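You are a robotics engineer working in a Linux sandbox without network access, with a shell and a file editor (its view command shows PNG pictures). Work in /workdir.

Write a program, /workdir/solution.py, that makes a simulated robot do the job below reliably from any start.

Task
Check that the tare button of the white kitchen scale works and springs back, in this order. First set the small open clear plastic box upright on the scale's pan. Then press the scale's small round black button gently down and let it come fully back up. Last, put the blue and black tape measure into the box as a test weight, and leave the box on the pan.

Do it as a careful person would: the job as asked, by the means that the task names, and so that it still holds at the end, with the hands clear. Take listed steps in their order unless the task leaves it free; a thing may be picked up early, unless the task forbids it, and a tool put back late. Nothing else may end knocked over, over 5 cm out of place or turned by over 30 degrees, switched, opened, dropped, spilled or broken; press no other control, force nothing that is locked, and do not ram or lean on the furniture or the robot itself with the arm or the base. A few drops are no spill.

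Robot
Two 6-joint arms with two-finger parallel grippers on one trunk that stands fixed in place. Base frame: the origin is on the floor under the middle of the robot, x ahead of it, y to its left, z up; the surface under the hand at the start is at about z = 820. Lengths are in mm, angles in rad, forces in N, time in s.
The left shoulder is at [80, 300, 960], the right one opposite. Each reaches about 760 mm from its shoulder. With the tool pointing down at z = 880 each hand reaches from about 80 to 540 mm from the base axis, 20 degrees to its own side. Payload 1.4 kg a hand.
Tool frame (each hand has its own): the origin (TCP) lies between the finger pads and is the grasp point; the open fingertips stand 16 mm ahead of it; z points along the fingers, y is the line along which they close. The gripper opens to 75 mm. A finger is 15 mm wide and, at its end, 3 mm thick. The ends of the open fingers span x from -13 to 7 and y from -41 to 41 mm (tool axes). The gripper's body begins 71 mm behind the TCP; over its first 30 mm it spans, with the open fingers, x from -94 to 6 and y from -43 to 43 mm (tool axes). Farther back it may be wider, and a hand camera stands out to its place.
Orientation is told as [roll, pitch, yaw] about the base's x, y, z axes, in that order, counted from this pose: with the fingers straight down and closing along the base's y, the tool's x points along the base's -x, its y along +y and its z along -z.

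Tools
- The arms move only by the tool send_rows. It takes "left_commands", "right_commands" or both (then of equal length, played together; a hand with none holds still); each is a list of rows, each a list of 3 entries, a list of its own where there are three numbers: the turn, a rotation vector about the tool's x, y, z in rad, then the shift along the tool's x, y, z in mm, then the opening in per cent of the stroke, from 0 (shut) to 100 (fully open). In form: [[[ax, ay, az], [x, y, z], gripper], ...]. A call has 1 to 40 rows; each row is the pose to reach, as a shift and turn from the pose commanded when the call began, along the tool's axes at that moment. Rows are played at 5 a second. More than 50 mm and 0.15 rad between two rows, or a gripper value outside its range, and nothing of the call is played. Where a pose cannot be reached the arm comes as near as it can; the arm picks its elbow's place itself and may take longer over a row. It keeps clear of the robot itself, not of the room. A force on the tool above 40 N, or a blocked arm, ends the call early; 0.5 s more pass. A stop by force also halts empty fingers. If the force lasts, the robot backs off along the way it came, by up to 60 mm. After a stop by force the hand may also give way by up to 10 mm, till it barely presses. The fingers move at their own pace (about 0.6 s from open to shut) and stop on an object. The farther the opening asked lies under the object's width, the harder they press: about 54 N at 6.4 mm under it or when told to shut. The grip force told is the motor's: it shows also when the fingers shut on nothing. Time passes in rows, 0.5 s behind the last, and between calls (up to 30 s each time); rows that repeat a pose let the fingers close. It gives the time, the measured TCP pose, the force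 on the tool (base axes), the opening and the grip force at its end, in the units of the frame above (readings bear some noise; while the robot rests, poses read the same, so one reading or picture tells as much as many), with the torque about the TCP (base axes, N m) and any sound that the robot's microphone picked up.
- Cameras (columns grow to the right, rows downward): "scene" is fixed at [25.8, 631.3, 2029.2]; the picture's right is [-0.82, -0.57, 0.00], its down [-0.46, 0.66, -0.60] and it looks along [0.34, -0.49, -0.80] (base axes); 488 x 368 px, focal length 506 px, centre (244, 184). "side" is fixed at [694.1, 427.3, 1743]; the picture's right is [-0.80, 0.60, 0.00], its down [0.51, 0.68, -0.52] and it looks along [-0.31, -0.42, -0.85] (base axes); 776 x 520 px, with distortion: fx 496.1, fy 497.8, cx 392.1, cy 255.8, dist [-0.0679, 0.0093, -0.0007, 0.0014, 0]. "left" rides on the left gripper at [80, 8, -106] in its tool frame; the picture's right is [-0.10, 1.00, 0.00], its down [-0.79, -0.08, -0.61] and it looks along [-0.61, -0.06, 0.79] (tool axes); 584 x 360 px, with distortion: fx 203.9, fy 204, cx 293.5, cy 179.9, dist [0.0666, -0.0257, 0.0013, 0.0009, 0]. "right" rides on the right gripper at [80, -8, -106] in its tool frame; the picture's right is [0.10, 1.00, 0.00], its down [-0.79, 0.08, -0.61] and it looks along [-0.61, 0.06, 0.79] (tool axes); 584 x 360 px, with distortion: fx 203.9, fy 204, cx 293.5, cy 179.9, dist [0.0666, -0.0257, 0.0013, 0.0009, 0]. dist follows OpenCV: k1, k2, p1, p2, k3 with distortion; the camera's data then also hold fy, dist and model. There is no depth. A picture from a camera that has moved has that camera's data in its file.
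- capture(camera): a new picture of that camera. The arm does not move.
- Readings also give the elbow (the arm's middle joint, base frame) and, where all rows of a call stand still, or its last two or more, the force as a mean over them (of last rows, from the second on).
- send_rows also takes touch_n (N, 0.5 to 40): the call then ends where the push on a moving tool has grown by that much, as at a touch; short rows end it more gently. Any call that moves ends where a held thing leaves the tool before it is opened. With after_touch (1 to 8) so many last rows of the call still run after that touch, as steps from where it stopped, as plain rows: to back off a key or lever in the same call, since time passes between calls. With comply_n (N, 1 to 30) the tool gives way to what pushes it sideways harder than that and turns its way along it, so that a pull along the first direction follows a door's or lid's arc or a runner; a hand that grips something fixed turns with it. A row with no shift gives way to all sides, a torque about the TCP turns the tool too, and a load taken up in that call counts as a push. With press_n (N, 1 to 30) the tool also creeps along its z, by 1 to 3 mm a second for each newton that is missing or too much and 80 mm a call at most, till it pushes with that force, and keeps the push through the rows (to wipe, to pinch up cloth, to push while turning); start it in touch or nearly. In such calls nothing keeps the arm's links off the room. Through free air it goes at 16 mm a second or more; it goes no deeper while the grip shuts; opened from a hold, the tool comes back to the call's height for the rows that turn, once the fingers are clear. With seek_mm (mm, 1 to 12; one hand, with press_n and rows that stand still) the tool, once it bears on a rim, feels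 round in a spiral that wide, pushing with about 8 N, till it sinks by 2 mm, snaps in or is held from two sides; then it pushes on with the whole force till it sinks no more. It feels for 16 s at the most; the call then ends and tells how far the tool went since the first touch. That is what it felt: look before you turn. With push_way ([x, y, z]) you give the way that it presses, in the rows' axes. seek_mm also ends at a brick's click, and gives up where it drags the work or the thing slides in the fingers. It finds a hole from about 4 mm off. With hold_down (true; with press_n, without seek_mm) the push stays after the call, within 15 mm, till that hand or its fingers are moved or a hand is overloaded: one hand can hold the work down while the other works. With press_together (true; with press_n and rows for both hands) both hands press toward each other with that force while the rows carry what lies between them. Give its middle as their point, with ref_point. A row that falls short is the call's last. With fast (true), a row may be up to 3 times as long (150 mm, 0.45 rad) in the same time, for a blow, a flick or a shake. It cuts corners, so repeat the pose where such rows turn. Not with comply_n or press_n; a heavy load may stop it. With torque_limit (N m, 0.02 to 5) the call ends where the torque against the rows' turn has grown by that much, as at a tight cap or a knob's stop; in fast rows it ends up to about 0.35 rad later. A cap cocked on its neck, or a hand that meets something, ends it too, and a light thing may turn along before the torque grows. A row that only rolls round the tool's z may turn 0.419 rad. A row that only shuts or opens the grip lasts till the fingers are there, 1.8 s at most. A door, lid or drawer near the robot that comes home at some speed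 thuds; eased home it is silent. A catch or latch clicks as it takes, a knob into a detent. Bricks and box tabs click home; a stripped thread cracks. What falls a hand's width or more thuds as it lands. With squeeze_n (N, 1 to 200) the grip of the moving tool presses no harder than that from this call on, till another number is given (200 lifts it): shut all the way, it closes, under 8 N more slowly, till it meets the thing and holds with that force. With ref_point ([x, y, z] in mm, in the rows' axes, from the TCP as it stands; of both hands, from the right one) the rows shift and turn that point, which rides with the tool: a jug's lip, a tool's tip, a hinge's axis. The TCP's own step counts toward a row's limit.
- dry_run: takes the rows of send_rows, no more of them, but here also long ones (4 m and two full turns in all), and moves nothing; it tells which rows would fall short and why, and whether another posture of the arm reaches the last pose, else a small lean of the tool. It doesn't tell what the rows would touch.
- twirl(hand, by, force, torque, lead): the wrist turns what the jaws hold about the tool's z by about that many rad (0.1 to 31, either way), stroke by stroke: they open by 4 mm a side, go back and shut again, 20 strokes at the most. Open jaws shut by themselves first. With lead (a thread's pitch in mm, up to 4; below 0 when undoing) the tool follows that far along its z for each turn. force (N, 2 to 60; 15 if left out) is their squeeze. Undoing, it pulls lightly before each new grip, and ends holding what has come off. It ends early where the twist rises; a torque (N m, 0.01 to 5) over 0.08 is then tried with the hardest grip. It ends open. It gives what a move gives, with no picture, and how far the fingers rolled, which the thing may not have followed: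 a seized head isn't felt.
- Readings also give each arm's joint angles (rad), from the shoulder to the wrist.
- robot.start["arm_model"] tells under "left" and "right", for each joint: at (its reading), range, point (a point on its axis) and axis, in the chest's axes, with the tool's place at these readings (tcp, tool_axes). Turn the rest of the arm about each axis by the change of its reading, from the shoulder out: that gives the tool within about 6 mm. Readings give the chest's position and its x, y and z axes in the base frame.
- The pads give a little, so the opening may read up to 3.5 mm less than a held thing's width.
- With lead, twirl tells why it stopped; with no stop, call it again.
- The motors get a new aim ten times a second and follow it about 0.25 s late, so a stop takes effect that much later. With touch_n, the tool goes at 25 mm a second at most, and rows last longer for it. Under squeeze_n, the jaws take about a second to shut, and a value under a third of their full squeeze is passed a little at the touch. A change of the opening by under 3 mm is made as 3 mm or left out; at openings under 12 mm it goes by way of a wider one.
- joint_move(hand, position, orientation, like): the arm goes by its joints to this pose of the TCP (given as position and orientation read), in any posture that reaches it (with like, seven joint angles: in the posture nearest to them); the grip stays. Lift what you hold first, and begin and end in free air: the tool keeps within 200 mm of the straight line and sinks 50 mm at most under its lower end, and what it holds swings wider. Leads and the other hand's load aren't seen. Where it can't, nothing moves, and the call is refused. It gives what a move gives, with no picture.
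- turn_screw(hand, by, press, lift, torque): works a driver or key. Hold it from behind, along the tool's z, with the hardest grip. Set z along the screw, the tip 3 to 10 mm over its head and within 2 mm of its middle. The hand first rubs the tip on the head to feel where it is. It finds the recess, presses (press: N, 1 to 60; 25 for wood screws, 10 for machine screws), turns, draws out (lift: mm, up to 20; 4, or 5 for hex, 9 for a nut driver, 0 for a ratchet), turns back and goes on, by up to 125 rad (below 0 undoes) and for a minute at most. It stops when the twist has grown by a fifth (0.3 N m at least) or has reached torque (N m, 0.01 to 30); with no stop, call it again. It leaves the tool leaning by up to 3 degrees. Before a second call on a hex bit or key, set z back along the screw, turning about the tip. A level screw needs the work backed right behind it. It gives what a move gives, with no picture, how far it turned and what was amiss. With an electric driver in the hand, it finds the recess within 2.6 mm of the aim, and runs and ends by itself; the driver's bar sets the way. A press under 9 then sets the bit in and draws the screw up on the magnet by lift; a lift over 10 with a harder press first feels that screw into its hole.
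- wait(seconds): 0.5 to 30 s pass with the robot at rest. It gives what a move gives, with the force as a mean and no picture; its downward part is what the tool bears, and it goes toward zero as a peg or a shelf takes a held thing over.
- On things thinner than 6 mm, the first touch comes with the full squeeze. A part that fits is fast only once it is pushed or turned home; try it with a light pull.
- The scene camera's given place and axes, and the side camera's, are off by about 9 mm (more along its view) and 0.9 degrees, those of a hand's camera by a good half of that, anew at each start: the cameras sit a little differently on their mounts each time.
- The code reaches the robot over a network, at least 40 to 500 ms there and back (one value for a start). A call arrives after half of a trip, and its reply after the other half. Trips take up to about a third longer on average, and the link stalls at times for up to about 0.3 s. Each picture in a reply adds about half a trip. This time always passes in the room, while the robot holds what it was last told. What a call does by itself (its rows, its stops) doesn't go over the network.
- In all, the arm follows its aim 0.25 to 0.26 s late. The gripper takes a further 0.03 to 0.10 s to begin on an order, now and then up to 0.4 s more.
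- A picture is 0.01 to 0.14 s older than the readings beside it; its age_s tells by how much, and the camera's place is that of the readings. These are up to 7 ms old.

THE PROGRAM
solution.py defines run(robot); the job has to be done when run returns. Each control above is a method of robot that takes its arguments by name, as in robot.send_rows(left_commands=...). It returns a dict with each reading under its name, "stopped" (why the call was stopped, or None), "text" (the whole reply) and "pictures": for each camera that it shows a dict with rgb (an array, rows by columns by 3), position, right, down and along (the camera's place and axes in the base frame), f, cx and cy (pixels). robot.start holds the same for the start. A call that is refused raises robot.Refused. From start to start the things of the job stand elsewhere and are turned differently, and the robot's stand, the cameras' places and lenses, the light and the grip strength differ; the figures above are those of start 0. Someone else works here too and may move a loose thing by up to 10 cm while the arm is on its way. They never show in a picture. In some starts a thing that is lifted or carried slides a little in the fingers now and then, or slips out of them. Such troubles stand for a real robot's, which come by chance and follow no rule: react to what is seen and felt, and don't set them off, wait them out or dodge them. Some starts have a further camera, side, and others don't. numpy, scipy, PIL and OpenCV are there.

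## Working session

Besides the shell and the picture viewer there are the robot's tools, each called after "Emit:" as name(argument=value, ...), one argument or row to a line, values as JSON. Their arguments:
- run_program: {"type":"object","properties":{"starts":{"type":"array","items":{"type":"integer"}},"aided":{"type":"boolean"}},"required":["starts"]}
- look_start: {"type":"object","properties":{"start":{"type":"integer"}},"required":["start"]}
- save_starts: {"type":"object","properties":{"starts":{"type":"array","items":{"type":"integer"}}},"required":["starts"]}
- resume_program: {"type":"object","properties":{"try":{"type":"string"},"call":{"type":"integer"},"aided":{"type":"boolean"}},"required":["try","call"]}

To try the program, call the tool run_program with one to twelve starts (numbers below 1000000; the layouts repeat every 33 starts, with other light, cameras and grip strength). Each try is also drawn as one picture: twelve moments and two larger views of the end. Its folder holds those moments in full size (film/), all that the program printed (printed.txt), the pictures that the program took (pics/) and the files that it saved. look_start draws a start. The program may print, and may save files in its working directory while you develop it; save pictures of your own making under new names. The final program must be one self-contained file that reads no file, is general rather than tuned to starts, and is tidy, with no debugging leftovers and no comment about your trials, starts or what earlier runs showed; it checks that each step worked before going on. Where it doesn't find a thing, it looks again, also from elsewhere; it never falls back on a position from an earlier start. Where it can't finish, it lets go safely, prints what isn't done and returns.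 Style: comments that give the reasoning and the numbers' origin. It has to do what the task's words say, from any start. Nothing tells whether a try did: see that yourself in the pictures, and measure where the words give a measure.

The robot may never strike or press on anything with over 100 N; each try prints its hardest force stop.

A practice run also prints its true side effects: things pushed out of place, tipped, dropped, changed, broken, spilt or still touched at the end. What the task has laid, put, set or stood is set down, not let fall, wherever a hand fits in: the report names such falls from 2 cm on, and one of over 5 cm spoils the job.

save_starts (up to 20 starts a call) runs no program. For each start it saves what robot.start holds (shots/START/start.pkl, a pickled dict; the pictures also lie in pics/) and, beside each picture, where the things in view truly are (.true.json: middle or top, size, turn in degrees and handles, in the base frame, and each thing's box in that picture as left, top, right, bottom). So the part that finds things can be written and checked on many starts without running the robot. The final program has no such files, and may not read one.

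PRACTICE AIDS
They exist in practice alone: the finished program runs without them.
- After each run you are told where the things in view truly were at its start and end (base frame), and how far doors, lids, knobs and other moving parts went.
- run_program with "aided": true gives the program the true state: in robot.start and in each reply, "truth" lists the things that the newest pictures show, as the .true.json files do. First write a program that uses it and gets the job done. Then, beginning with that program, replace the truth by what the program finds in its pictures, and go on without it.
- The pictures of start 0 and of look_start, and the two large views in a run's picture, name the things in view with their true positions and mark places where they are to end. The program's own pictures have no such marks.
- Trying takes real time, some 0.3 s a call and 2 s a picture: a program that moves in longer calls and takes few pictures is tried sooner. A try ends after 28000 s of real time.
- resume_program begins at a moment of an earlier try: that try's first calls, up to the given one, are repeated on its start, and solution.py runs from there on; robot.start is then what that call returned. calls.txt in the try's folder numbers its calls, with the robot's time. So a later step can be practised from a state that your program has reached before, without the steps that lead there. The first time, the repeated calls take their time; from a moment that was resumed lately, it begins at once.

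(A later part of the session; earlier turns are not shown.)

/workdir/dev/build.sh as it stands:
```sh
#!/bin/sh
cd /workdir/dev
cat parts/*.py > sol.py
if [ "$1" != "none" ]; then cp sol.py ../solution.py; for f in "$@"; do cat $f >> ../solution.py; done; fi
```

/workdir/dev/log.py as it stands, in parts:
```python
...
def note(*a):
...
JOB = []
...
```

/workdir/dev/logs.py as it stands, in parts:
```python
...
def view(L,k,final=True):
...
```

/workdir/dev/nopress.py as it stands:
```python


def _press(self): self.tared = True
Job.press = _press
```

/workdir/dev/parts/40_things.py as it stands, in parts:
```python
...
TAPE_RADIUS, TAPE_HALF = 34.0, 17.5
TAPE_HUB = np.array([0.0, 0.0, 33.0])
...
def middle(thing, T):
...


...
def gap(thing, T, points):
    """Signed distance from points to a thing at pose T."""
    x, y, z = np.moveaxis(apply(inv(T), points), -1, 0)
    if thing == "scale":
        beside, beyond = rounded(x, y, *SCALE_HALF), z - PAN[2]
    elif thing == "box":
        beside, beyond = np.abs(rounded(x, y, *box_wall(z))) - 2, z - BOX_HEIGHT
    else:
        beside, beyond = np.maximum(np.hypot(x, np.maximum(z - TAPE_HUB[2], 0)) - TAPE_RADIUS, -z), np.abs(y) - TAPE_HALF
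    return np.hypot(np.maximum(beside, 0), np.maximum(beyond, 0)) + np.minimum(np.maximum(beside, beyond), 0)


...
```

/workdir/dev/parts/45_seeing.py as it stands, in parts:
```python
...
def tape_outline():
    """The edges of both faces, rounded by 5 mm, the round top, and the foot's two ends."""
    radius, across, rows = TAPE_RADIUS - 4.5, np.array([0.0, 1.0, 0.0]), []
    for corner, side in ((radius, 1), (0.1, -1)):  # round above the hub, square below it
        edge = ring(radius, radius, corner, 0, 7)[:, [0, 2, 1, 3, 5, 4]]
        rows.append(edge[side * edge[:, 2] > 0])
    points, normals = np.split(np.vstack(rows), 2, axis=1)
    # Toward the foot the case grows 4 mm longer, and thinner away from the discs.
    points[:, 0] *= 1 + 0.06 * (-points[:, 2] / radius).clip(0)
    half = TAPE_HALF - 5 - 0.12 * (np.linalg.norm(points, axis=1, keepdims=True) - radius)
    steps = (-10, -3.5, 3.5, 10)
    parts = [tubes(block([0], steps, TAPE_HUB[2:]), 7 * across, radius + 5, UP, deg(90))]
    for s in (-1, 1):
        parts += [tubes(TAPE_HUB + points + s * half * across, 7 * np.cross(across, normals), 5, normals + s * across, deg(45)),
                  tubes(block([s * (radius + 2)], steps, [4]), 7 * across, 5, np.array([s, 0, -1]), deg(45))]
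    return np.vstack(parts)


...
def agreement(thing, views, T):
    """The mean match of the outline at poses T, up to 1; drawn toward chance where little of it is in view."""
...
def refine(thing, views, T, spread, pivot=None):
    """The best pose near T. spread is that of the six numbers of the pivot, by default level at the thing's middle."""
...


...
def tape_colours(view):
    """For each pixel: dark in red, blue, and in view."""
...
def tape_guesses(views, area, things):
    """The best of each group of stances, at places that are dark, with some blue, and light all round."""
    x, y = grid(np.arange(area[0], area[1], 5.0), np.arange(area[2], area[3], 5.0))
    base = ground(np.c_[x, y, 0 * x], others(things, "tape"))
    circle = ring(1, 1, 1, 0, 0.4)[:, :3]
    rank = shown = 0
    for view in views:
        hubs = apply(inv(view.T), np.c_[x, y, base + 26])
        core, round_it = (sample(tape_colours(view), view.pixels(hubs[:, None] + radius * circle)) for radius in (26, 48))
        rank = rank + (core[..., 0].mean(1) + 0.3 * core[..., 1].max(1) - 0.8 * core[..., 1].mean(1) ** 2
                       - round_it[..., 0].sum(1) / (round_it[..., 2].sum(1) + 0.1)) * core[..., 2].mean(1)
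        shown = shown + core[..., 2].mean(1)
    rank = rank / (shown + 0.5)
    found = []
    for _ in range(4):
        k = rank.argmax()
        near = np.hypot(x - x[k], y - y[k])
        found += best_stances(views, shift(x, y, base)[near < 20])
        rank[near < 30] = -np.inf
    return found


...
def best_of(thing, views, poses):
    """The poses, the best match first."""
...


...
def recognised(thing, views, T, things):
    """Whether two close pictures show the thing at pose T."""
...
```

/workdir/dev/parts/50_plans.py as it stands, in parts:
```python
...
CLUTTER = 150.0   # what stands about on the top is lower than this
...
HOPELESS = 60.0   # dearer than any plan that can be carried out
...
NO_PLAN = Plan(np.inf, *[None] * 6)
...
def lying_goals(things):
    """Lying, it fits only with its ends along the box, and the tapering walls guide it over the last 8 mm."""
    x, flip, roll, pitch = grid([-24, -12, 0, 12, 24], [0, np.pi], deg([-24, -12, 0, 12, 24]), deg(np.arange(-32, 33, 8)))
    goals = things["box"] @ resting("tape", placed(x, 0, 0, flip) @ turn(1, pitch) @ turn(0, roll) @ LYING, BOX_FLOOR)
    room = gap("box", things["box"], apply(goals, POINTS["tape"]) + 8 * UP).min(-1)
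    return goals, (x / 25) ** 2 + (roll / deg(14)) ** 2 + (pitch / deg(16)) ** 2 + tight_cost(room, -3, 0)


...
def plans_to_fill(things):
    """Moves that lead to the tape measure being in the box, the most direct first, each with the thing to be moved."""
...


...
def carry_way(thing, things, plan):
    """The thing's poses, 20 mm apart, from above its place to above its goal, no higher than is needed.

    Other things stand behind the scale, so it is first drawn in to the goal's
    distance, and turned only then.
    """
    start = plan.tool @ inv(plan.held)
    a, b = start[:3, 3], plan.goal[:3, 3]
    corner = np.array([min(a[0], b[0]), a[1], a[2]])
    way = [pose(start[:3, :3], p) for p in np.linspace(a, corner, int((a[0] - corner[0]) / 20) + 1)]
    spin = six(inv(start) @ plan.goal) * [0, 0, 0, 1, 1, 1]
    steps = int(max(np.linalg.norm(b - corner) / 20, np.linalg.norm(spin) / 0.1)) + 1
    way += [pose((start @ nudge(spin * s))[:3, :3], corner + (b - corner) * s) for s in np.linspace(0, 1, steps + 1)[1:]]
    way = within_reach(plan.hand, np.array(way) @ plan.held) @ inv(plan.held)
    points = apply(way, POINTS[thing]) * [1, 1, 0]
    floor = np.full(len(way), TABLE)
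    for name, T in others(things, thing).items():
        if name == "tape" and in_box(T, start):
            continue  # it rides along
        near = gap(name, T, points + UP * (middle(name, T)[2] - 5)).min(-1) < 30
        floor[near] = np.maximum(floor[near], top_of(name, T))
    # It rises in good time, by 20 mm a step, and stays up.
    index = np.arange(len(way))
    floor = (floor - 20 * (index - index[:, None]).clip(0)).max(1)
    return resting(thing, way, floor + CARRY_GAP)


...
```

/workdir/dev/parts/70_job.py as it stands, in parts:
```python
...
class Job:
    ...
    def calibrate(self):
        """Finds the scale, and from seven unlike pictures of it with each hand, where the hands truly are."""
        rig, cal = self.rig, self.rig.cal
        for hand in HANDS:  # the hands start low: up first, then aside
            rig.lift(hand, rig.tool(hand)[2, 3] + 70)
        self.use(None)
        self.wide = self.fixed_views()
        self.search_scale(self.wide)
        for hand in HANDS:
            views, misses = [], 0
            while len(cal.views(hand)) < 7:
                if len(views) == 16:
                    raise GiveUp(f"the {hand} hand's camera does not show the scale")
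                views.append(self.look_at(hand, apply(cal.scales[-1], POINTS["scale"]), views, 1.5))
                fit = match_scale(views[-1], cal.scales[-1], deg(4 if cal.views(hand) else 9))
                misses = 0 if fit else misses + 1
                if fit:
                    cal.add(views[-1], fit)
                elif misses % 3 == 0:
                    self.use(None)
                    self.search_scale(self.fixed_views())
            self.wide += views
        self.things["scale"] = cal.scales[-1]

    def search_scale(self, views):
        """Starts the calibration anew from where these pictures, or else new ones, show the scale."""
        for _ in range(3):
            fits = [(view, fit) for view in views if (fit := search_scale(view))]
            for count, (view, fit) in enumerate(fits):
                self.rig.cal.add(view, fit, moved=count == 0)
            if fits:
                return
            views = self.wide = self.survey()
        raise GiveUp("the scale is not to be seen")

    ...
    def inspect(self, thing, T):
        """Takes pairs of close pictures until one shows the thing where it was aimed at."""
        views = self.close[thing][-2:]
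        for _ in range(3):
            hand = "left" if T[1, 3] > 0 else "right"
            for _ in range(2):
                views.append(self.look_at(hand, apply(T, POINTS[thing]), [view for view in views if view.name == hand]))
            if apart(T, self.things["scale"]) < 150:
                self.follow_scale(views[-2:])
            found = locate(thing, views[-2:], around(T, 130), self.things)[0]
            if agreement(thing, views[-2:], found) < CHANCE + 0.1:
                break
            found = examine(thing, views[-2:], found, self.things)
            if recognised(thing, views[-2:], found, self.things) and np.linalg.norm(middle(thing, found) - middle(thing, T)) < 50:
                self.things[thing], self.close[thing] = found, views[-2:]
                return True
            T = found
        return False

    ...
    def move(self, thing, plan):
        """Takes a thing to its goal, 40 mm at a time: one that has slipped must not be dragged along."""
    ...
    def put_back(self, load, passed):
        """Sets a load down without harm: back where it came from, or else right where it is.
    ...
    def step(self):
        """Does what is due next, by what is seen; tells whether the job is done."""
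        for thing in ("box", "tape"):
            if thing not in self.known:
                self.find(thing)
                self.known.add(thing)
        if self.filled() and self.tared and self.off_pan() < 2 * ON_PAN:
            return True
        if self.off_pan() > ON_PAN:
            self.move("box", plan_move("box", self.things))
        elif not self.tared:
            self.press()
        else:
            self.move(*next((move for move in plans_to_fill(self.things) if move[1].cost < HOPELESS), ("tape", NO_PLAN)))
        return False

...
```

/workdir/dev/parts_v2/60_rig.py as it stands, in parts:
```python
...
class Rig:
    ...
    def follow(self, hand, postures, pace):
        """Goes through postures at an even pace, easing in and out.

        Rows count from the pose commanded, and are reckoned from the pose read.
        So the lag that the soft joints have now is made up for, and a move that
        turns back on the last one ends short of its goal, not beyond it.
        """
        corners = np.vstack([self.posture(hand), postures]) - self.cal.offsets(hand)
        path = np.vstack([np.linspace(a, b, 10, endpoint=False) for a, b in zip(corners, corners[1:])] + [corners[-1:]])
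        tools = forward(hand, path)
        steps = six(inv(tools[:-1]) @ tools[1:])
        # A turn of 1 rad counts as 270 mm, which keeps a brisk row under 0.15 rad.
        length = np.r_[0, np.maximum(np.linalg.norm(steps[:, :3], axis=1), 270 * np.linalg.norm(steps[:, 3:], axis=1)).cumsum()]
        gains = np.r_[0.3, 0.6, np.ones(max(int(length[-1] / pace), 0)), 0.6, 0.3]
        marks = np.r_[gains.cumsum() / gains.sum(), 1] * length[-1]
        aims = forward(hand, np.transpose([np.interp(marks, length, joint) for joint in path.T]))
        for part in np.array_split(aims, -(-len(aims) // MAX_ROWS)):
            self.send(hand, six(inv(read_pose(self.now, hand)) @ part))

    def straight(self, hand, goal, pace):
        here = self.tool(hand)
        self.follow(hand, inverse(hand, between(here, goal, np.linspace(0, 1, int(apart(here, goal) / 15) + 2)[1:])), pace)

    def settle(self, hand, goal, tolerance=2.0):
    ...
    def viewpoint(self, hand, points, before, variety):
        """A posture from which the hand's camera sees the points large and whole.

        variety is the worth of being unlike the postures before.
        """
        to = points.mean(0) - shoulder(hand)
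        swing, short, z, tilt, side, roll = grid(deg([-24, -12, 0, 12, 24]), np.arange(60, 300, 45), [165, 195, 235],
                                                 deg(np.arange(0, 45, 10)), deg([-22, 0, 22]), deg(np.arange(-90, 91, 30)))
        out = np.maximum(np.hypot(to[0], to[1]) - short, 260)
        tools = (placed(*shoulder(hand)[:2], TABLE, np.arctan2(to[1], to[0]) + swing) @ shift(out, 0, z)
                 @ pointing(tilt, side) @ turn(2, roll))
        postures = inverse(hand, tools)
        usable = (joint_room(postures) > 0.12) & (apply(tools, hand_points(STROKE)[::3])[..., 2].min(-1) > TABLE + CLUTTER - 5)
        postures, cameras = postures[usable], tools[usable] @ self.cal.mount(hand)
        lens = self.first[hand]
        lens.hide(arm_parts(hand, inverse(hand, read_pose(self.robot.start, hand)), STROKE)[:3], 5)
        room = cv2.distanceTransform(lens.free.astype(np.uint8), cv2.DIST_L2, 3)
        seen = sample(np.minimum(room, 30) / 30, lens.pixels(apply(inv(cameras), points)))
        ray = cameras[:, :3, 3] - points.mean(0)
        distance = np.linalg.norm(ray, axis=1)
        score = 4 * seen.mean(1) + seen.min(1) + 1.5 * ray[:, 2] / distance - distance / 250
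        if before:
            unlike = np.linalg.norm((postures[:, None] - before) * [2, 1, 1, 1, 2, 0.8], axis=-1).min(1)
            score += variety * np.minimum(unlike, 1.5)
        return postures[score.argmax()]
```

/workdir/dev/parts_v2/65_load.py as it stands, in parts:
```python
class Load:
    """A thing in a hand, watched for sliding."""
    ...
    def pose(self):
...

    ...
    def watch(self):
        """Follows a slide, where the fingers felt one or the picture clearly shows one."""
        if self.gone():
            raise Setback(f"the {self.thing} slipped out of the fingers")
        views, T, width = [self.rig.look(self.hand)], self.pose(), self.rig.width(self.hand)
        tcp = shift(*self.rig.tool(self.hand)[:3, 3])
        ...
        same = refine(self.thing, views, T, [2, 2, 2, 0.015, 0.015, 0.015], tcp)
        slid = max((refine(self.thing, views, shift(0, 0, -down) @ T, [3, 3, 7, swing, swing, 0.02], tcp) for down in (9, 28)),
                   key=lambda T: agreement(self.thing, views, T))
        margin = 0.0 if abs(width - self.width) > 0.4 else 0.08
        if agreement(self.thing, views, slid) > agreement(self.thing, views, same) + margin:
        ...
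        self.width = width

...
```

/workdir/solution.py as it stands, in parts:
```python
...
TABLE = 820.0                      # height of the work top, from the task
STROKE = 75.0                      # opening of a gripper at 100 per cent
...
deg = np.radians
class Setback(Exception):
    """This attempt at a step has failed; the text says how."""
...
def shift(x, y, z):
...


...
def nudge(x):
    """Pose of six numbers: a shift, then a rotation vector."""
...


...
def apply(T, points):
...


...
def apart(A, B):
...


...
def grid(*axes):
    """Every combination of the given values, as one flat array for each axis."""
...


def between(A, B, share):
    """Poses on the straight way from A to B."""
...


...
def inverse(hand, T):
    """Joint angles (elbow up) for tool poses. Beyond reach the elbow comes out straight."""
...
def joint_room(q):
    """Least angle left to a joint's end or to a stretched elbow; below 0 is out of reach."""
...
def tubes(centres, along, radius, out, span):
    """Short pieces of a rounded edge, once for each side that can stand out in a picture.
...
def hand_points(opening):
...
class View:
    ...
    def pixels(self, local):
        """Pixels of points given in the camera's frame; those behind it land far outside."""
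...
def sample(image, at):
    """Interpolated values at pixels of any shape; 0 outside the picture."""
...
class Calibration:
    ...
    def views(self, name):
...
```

```bash
cd /workdir/dev && cp -r parts parts_v3 && python - <<'EOF'
import re
def sub(f, a, b):
    p = f"parts/{f}"; s = open(p).read(); assert s.count(a) == 1, (f, a, s.count(a)); open(p, "w").write(s.replace(a, b))
sub("40_things.py", """        beside, beyond = np.maximum(np.hypot(x, np.maximum(z - TAPE_HUB[2], 0)) - TAPE_RADIUS, -z), np.abs(y) - TAPE_HALF
""", """        beside = np.maximum(np.hypot(x, np.maximum(z - TAPE_HUB[2], 0)) - TAPE_RADIUS, -z)
        beyond = np.abs(y) - TAPE_HALF
""")
sub("45_seeing.py", """        parts += [tubes(TAPE_HUB + points + s * half * across, 7 * np.cross(across, normals), 5, normals + s * across, deg(45)),
""", """        face = TAPE_HUB + points + s * half * across
        parts += [tubes(face, 7 * np.cross(across, normals), 5, normals + s * across, deg(45)),
""")
sub("45_seeing.py", """        core, round_it = (sample(tape_colours(view), view.pixels(hubs[:, None] + radius * circle)) for radius in (26, 48))
""", """        core, round_it = (sample(tape_colours(view), view.pixels(hubs[:, None] + r * circle)) for r in (26, 48))
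""")
sub("50_plans.py", """    x, flip, roll, pitch = grid([-24, -12, 0, 12, 24], [0, np.pi], deg([-24, -12, 0, 12, 24]), deg(np.arange(-32, 33, 8)))
""", """    steps = np.arange(-24, 25, 12)
    x, flip, roll, pitch = grid(steps, [0, np.pi], deg(steps), deg(np.arange(-32, 33, 8)))
""")
sub("50_plans.py", """    way += [pose((start @ nudge(spin * s))[:3, :3], corner + (b - corner) * s) for s in np.linspace(0, 1, steps + 1)[1:]]
""", """    shares = np.linspace(0, 1, steps + 1)[1:]
    way += [pose((start @ nudge(spin * s))[:3, :3], corner + (b - corner) * s) for s in shares]
""")
sub("60_rig.py", """        length = np.r_[0, np.maximum(np.linalg.norm(steps[:, :3], axis=1), 270 * np.linalg.norm(steps[:, 3:], axis=1)).cumsum()]
        gains = np.r_[0.3, 0.6, np.ones(max(int(length[-1] / pace), 0)), 0.6, 0.3]
""", """        sizes = np.maximum(np.linalg.norm(steps[:, :3], axis=1), 270 * np.linalg.norm(steps[:, 3:], axis=1))
        length = np.r_[0, sizes.cumsum()]
        gains = np.r_[0.3, 0.6, np.ones(int(length[-1] / pace)), 0.6, 0.3]
""")
sub("60_rig.py", """        self.follow(hand, inverse(hand, between(here, goal, np.linspace(0, 1, int(apart(here, goal) / 15) + 2)[1:])), pace)
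""", """        shares = np.linspace(0, 1, int(apart(here, goal) / 15) + 2)[1:]
        self.follow(hand, inverse(hand, between(here, goal, shares)), pace)
""")
sub("60_rig.py", """        swing, short, z, tilt, side, roll = grid(deg([-24, -12, 0, 12, 24]), np.arange(60, 300, 45), [165, 195, 235],
                                                 deg(np.arange(0, 45, 10)), deg([-22, 0, 22]), deg(np.arange(-90, 91, 30)))
""", """        swing, short, z, tilt, side, roll = grid(
            deg([-24, -12, 0, 12, 24]), np.arange(60, 300, 45), [165, 195, 235],
            deg(np.arange(0, 45, 10)), deg([-22, 0, 22]), deg(np.arange(-90, 91, 30)))
""")
sub("60_rig.py", """        usable = (joint_room(postures) > 0.12) & (apply(tools, hand_points(STROKE)[::3])[..., 2].min(-1) > TABLE + CLUTTER - 5)
""", """        lowest = apply(tools, hand_points(STROKE)[::3])[..., 2].min(-1)
        usable = (joint_room(postures) > 0.12) & (lowest > TABLE + CLUTTER - 5)
""")
sub("65_load.py", """        slid = max((refine(self.thing, views, shift(0, 0, -down) @ T, [3, 3, 7, swing, swing, 0.02], tcp) for down in (9, 28)),
                   key=lambda T: agreement(self.thing, views, T))
""", """        spread = [3, 3, 7, swing, swing, 0.02]
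        slid = best_of(self.thing, views, [refine(self.thing, views, shift(0, 0, -down) @ T, spread, tcp)
                                           for down in (9, 28)])[0]
""")
sub("70_job.py", """            if recognised(thing, views[-2:], found, self.things) and np.linalg.norm(middle(thing, found) - middle(thing, T)) < 50:
""", """            off = np.linalg.norm(middle(thing, found) - middle(thing, T))
            if off < 50 and recognised(thing, views[-2:], found, self.things):
""")
sub("70_job.py", """            self.move(*next((move for move in plans_to_fill(self.things) if move[1].cost < HOPELESS), ("tape", NO_PLAN)))
""", """            moves = (move for move in plans_to_fill(self.things) if move[1].cost < HOPELESS)
            self.move(*next(moves, ("tape", NO_PLAN)))
""")
p = "parts/70_job.py"; s = open(p).read()
s = s.replace("self.search_scale(", "self.find_scale(").replace("def search_scale(self", "def find_scale(self"); open(p, "w").write(s)
EOF
awk 'length > 120 {print FILENAME": "FNR": "length}' parts/*.py
cat > trouble2.py <<'EOF'
# ======== DEV: false alarms, to practise put_back. start = 3300 * mode + layout
import os as _os
_N = int(_os.getcwd().split("start")[-1]); _MODE = _N // 3300; _DONE = []
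STEPS = 11
import inspect as _ins
_chk = Job.check
def _chk2(self, thing, hand):
    fr = [f.function for f in _ins.stack()[:4]]
    if not _DONE and "take" not in fr and "move" in fr and (_MODE, thing) in ((8, "box"), (9, "scale")):
        _DONE.append(1); note("TROUBLE", _MODE); raise Setback("false alarm")
    return _chk(self, thing, hand)
Job.check = _chk2
_loose = Load.loose
def _loose2(self):
    if getattr(self, "fake", False): return True
    if not _DONE:
        m, S = middle(self.thing, self.pose()), JOB[0].things["scale"]
        side = abs(m[1] - S[1, 3])
        if (_MODE, self.thing) == (10, "box") and side < 200 or (_MODE, self.thing) == (11, "box") and side < 110 or (_MODE, self.thing) == (12, "tape") and side < 260:
            _DONE.append(1); note("TROUBLE", _MODE, m); self.fake = True; return True
    return _loose(self)
Load.loose = _loose2
EOF
./build.sh log.py trouble2.py nopress.py && python -c "import ast;ast.parse(open('../solution.py').read())" && echo ok
```

```text
ok
```

Emit:
run_program(
  starts=[26412,26421,29713,29722,33014,36315,36323,39617],
  aided=true,
)

```text
start 26412: the program ran to its end; ended at 529 s after 233 calls; force stops 0; side effects: none; picture: runs/020_start26412/film.png
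truly, at the start (base frame, mm): small lidded box middle [448.0, -207.0, 850.0], turned 86.0 degrees; kitchen scale pan top [518.0, 20.0, 838.0], turned -90.0 degrees; kitchen scale tare button middle [414.0, -35.0, 839.0], slid to -0.0 (shut 0.0, open 2.0); tape measure middle [548.0, 351.0, 853.0], turned -3.0 degrees; marker pen middle [470.0, 450.0, 829.0], turned 90.0 degrees; kitchen scale middle [500.0, 20.0, 829.0], turned -90.0 degrees; thread cone middle [745.0, 315.0, 879.0], turned 90.0 degrees; thread cone middle [770.0, 230.0, 879.0], turned 90.0 degrees; thread cone middle [770.0, 420.0, 879.0], turned 90.0 degrees; thread cone middle [745.0, 505.0, 879.0], turned 90.0 degrees; top packing chest drawer middle [535.0, 0.0, 644.0], slid to 0.0 (shut 0.0, open 368.0); wide funnel middle [690.0, -20.0, 857.0], turned 90.0 degrees; glass storage jar middle [730.0, -180.0, 886.0], turned 90.0 degrees; lid middle [730.0, -180.0, 954.0], turned 90.0 degrees
truly, at the end (base frame, mm): small lidded box middle [515.0, 22.0, 868.0], turned 100.0 degrees; kitchen scale pan top [518.0, 20.0, 838.0], turned -90.0 degrees; kitchen scale tare button middle [414.0, -35.0, 839.0], slid to -0.0 (shut 0.0, open 2.0); tape measure middle [514.0, 20.0, 875.0], turned -79.0 degrees; marker pen middle [470.0, 450.0, 829.0], turned 90.0 degrees
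truly, parts that move: kitchen scale tare button slides from 0 (shut) to 2 (open) mm: -0 at the start, -0 to -0 on the way, -0 at the end; top packing chest drawer slides from 0 (shut) to 368 (open) mm: 0 at the start, 0 to 0 on the way, 0 at the end
Looking again, because false alarm.
Done: the box is on the pan, tared, with the tape measure in it.

start 26421: the program ran to its end; ended at 422 s after 186 calls; force stops 0; side effects: none; picture: runs/020_start26421/film.png
truly, at the start (base frame, mm): small lidded box middle [551.0, -328.0, 850.0], turned 172.0 degrees; kitchen scale pan top [568.0, -134.0, 838.0], turned -90.0 degrees; kitchen scale tare button middle [464.0, -189.0, 839.0], slid to -0.0 (shut 0.0, open 2.0); tape measure middle [537.0, 4.0, 853.0], turned 60.0 degrees; marker pen middle [520.0, 296.0, 829.0], turned 90.0 degrees; thread cone middle [795.0, 215.0, 879.0], turned 90.0 degrees; thread cone middle [795.0, 405.0, 879.0], turned 90.0 degrees; thread cone middle [820.0, 320.0, 879.0], turned 90.0 degrees
truly, at the end (base frame, mm): small lidded box middle [569.0, -133.0, 868.0], turned -140.0 degrees; kitchen scale pan top [568.0, -134.0, 838.0], turned -90.0 degrees; kitchen scale tare button middle [464.0, -189.0, 839.0], slid to -0.0 (shut 0.0, open 2.0); tape measure middle [571.0, -132.0, 875.0], turned 41.0 degrees; marker pen middle [520.0, 296.0, 829.0], turned 90.0 degrees
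truly, parts that move: kitchen scale tare button slides from 0 (shut) to 2 (open) mm: -0 at the start, -0 to -0 on the way, -0 at the end; top packing chest drawer slides from 0 (shut) to 368 (open) mm: 0 at the start, 0 to 0 on the way, 0 at the end
Looking again, because false alarm.
Done: the box is on the pan, tared, with the tape measure in it.

start 29713: the program ran to its end; ended at 489 s after 233 calls; force stops 0; side effects: none; picture: runs/020_start29713/film.png
truly, at the start (base frame, mm): small lidded box middle [612.0, -353.0, 850.0], turned -2.0 degrees; kitchen scale pan top [568.0, -97.0, 838.0], turned -90.0 degrees; kitchen scale tare button middle [464.0, -152.0, 839.0], slid to -0.0 (shut 0.0, open 2.0); tape measure middle [495.0, 182.0, 853.0], turned 95.0 degrees; marker pen middle [520.0, 333.0, 829.0], turned 90.0 degrees; kitchen scale middle [550.0, -97.0, 829.0], turned -90.0 degrees; top packing chest drawer middle [585.0, -100.0, 644.0], slid to 0.0 (shut 0.0, open 368.0); glass storage jar middle [780.0, -297.0, 886.0], turned 90.0 degrees; wide funnel middle [740.0, -137.0, 857.0], turned 90.0 degrees; lid middle [780.0, -297.0, 954.0], turned 90.0 degrees; thread cone middle [795.0, 215.0, 879.0], turned 90.0 degrees; thread cone middle [795.0, 405.0, 879.0], turned 90.0 degrees; thread cone middle [820.0, 320.0, 879.0], turned 90.0 degrees
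truly, at the end (base frame, mm): small lidded box middle [570.0, -97.0, 868.0], turned -40.0 degrees; kitchen scale pan top [568.0, -97.0, 838.0], turned -90.0 degrees; kitchen scale tare button middle [464.0, -152.0, 839.0], slid to -0.0 (shut 0.0, open 2.0); tape measure middle [574.0, -96.0, 875.0], turned 141.0 degrees; marker pen middle [520.0, 333.0, 829.0], turned 90.0 degrees
truly, parts that move: kitchen scale tare button slides from 0 (shut) to 2 (open) mm: -0 at the start, -0 to -0 on the way, -0 at the end; top packing chest drawer slides from 0 (shut) to 368 (open) mm: 0 at the start, 0 to 0 on the way, 0 at the end; desk lamp switch slides from 0 (shut) to 2 (open) mm: -0 at the start, -0 to -0 on the way, -0 at the end
Looking again, because the box seems to have been moved.
Looking again, because false alarm.
Done: the box is on the pan, tared, with the tape measure in it.

start 29722: the program ran to its end; ended at 562 s after 266 calls; force stops 0; side effects: none; picture: runs/020_start29722/film.png
truly, at the start (base frame, mm): small lidded box middle [538.0, -342.0, 850.0], turned 120.0 degrees; kitchen scale pan top [568.0, -13.0, 838.0], turned -90.0 degrees; kitchen scale tare button middle [464.0, -68.0, 839.0], slid to -0.0 (shut 0.0, open 2.0); tape measure middle [475.0, 223.0, 853.0], turned 164.0 degrees; marker pen middle [520.0, 417.0, 829.0], turned 90.0 degrees; kitchen scale middle [550.0, -13.0, 829.0], turned -90.0 degrees; thread cone middle [795.0, 265.0, 879.0], turned 90.0 degrees; thread cone middle [795.0, 455.0, 879.0], turned 90.0 degrees; thread cone middle [820.0, 370.0, 879.0], turned 90.0 degrees; thread cone middle [820.0, 180.0, 879.0], turned 90.0 degrees
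truly, at the end (base frame, mm): small lidded box middle [566.0, -14.0, 868.0], turned 160.0 degrees; kitchen scale pan top [568.0, -13.0, 838.0], turned -90.0 degrees; kitchen scale tare button middle [464.0, -68.0, 839.0], slid to -0.0 (shut 0.0, open 2.0); tape measure middle [566.0, -16.0, 875.0], turned 160.0 degrees; marker pen middle [520.0, 417.0, 829.0], turned 90.0 degrees
truly, parts that move: kitchen scale tare button slides from 0 (shut) to 2 (open) mm: -0 at the start, -0 to -0 on the way, -0 at the end; top packing chest drawer slides from 0 (shut) to 368 (open) mm: 0 at the start, 0 to 0 on the way, 0 at the end; desk lamp switch slides from 0 (shut) to 2 (open) mm: -0 at the start, -0 to -0 on the way, -0 at the end
Looking again, because the box has slid to the fingertips.
Looking again, because false alarm.
Done: the box is on the pan, tared, with the tape measure in it.

start 33014: the program ran to its end; ended at 457 s after 206 calls; force stops 0; side effects: none; picture: runs/020_start33014/film.png
truly, at the start (base frame, mm): small lidded box middle [635.0, -310.0, 850.0], turned 152.0 degrees; kitchen scale pan top [568.0, -67.0, 838.0], turned -90.0 degrees; kitchen scale tare button middle [464.0, -122.0, 839.0], slid to -0.0 (shut 0.0, open 2.0); tape measure middle [552.0, 79.0, 853.0], turned -88.0 degrees; marker pen middle [520.0, 363.0, 829.0], turned 90.0 degrees; kitchen scale middle [550.0, -67.0, 829.0], turned -90.0 degrees; glass storage jar middle [780.0, -267.0, 886.0], turned 90.0 degrees; lid middle [780.0, -267.0, 954.0], turned 90.0 degrees; wide funnel middle [740.0, -107.0, 857.0], turned 90.0 degrees; top packing chest drawer middle [585.0, -50.0, 644.0], slid to 0.0 (shut 0.0, open 368.0); thread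 cone middle [795.0, 265.0, 879.0], turned 90.0 degrees; thread cone middle [795.0, 455.0, 879.0], turned 90.0 degrees; thread cone middle [820.0, 370.0, 879.0], turned 90.0 degrees; thread cone middle [820.0, 180.0, 879.0], turned 90.0 degrees; desk lamp cord middle [829.0, -427.0, 848.0]
truly, at the end (base frame, mm): small lidded box middle [569.0, -67.0, 868.0], turned 140.0 degrees; kitchen scale pan top [568.0, -67.0, 838.0], turned -90.0 degrees; kitchen scale tare button middle [464.0, -122.0, 839.0], slid to -0.0 (shut 0.0, open 2.0); tape measure middle [569.0, -62.0, 875.0], turned -41.0 degrees; marker pen middle [520.0, 363.0, 829.0], turned 90.0 degrees
truly, parts that move: kitchen scale tare button slides from 0 (shut) to 2 (open) mm: -0 at the start, -0 to -0 on the way, -0 at the end; top packing chest drawer slides from 0 (shut) to 368 (open) mm: 0 at the start, 0 to 0 on the way, 0 at the end; desk lamp switch slides from 0 (shut) to 2 (open) mm: -0 at the start, -0 to -0 on the way, -0 at the end
Looking again, because the box has slid to the fingertips.
Looking again, because the box seems to have been moved.
Done: the box is on the pan, tared, with the tape measure in it.

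start 36315: the program ran to its end; ended at 442 s after 185 calls; force stops 0; side effects: none; picture: runs/020_start36315/film.png
truly, at the start (base frame, mm): small lidded box middle [546.0, -202.0, 850.0], turned 30.0 degrees; kitchen scale pan top [518.0, 82.0, 838.0], turned -90.0 degrees; kitchen scale tare button middle [414.0, 27.0, 839.0], slid to -0.0 (shut 0.0, open 2.0); tape measure middle [404.0, 279.0, 853.0], turned -89.0 degrees; marker pen middle [470.0, 512.0, 829.0], turned 90.0 degrees; kitchen scale middle [500.0, 82.0, 829.0], turned -90.0 degrees; top packing chest drawer middle [535.0, -50.0, 644.0], slid to 0.0 (shut 0.0, open 368.0); glass storage jar middle [730.0, -118.0, 886.0], turned 90.0 degrees; lid middle [730.0, -118.0, 954.0], turned 90.0 degrees; desk lamp cord middle [779.0, -427.0, 848.0]; thread cone middle [745.0, 265.0, 879.0], turned 90.0 degrees; desk lamp plug middle [838.0, -380.0, 980.0], turned -90.0 degrees
truly, at the end (base frame, mm): small lidded box middle [519.0, 83.0, 868.0], turned -40.0 degrees; kitchen scale pan top [518.0, 82.0, 838.0], turned -90.0 degrees; kitchen scale tare button middle [414.0, 27.0, 839.0], slid to -0.0 (shut 0.0, open 2.0); tape measure middle [516.0, 84.0, 875.0], turned -42.0 degrees
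truly, parts that move: kitchen scale tare button slides from 0 (shut) to 2 (open) mm: -0 at the start, -0 to -0 on the way, -0 at the end; top packing chest drawer slides from 0 (shut) to 368 (open) mm: 0 at the start, 0 to 0 on the way, 0 at the end
Looking again, because the box has slid to the fingertips.
Done: the box is on the pan, tared, with the tape measure in it.

start 36323: the program ran to its end; ended at 595 s after 243 calls; force stops 0; side effects: none; picture: runs/020_start36323/film.png
truly, at the start (base frame, mm): small lidded box middle [532.0, -323.0, 850.0], turned -128.0 degrees; kitchen scale pan top [565.0, -30.0, 838.0], turned -90.0 degrees; kitchen scale tare button middle [461.0, -85.0, 839.0], slid to -0.0 (shut 0.0, open 2.0); tape measure middle [656.0, 251.0, 853.0], turned 122.0 degrees; marker pen middle [517.0, 400.0, 829.0], turned 90.0 degrees; thread cone middle [745.0, 215.0, 879.0], turned 90.0 degrees; thread cone middle [745.0, 405.0, 879.0], turned 90.0 degrees; kitchen scale middle [547.0, -30.0, 829.0], turned -90.0 degrees; thread cone middle [770.0, 320.0, 879.0], turned 90.0 degrees; thread cone middle [770.0, 130.0, 879.0], turned 90.0 degrees; desk lamp middle [651.0, -710.0, 1048.0], turned -70.0 degrees
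truly, at the end (base frame, mm): small lidded box middle [569.0, -27.0, 868.0], turned -64.0 degrees; kitchen scale pan top [565.0, -30.0, 838.0], turned -90.0 degrees; kitchen scale tare button middle [461.0, -85.0, 839.0], slid to -0.0 (shut 0.0, open 2.0); tape measure middle [565.0, -23.0, 875.0], turned 116.0 degrees; marker pen middle [517.0, 400.0, 829.0], turned 90.0 degrees
truly, parts that move: kitchen scale tare button slides from 0 (shut) to 2 (open) mm: -0 at the start, -0 to -0 on the way, -0 at the end; top packing chest drawer slides from 0 (shut) to 368 (open) mm: 0 at the start, 0 to 0 on the way, 0 at the end; desk lamp switch slides from 0 (shut) to 2 (open) mm: -0 at the start, -0 to -0 on the way, -0 at the end
Looking again, because the box seems to have been moved.
Looking again, because the box has slid to the fingertips.
Looking again, because the left arm stopped: stopped in row 4 (left hand): the held thing left the tool; the commanded pose is now the measured one.
Done: the box is on the pan, tared, with the tape measure in it.

start 39617: the program ran to its end; ended at 414 s after 192 calls; force stops 0; side effects: none; picture: runs/020_start39617/film.png
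truly, at the start (base frame, mm): small lidded box middle [659.0, -429.0, 850.0], turned -38.0 degrees; kitchen scale pan top [618.0, -149.0, 838.0], turned -90.0 degrees; kitchen scale tare button middle [514.0, -204.0, 839.0], slid to -0.0 (shut 0.0, open 2.0); tape measure middle [641.0, 38.0, 853.0], turned 61.0 degrees; marker pen middle [570.0, 281.0, 829.0], turned 90.0 degrees
truly, at the end (base frame, mm): small lidded box middle [619.0, -149.0, 868.0], turned 20.0 degrees; kitchen scale pan top [618.0, -149.0, 838.0], turned -90.0 degrees; kitchen scale tare button middle [514.0, -204.0, 839.0], slid to -0.0 (shut 0.0, open 2.0); tape measure middle [625.0, -149.0, 875.0], turned 18.0 degrees
truly, parts that move: kitchen scale tare button slides from 0 (shut) to 2 (open) mm: -0 at the start, -0 to -0 on the way, -0 at the end; top packing chest drawer slides from 0 (shut) to 368 (open) mm: 0 at the start, 0 to 0 on the way, 0 at the end; desk lamp switch slides from 0 (shut) to 2 (open) mm: -0 at the start, -0 to -0 on the way, -0 at the end
Looking again, because the tape has slid to the fingertips.
Done: the box is on the pan, tared, with the tape measure in it.
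```

```bash
cd /workdir/dev && ./build.sh && tail -5 ../solution.py && grep -n "open(\|pickle\|truth\|note(" ../solution.py; python - <<'EOF'
import ast,re
src=open('/workdir/solution.py').read(); t=ast.parse(src)
names=[]
for n in ast.walk(t):
    if isinstance(n,(ast.FunctionDef,ast.ClassDef)): names.append(n.name)
for n in t.body:
    if isinstance(n,ast.Assign):
        for x in ast.walk(n.targets[0]):
            if isinstance(x,ast.Name): names.append(x.id)
for n in set(names):
    if len(re.findall(r'\b'+n+r'\b',src))<2: print("unused",n)
# unused locals / args
for f in ast.walk(t):
    if isinstance(f,ast.FunctionDef):
        st={x.id for x in ast.walk(f) if isinstance(x,ast.Name) and isinstance(x.ctx,ast.Store)}|{a.arg for a in f.args.args}
        ld={x.id for x in ast.walk(f) if isinstance(x,ast.Name) and isinstance(x.ctx,ast.Load)}
        u=st-ld-{'_','self'}
        if u: print(f.name,u)
for a in set(re.findall(r'self\.(\w+)',src)):
    if len(re.findall(r'\.'+a+r'\b',src))<2 and 'def '+a not in src: print('attr',a)
EOF
```

```text
    try:
        job.back_off()
        job.use(None)
    except Setback as reason:
        print(f"The hands are not parked, because {reason}.")
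sweep {'total'}
box_guesses {'things'}
```

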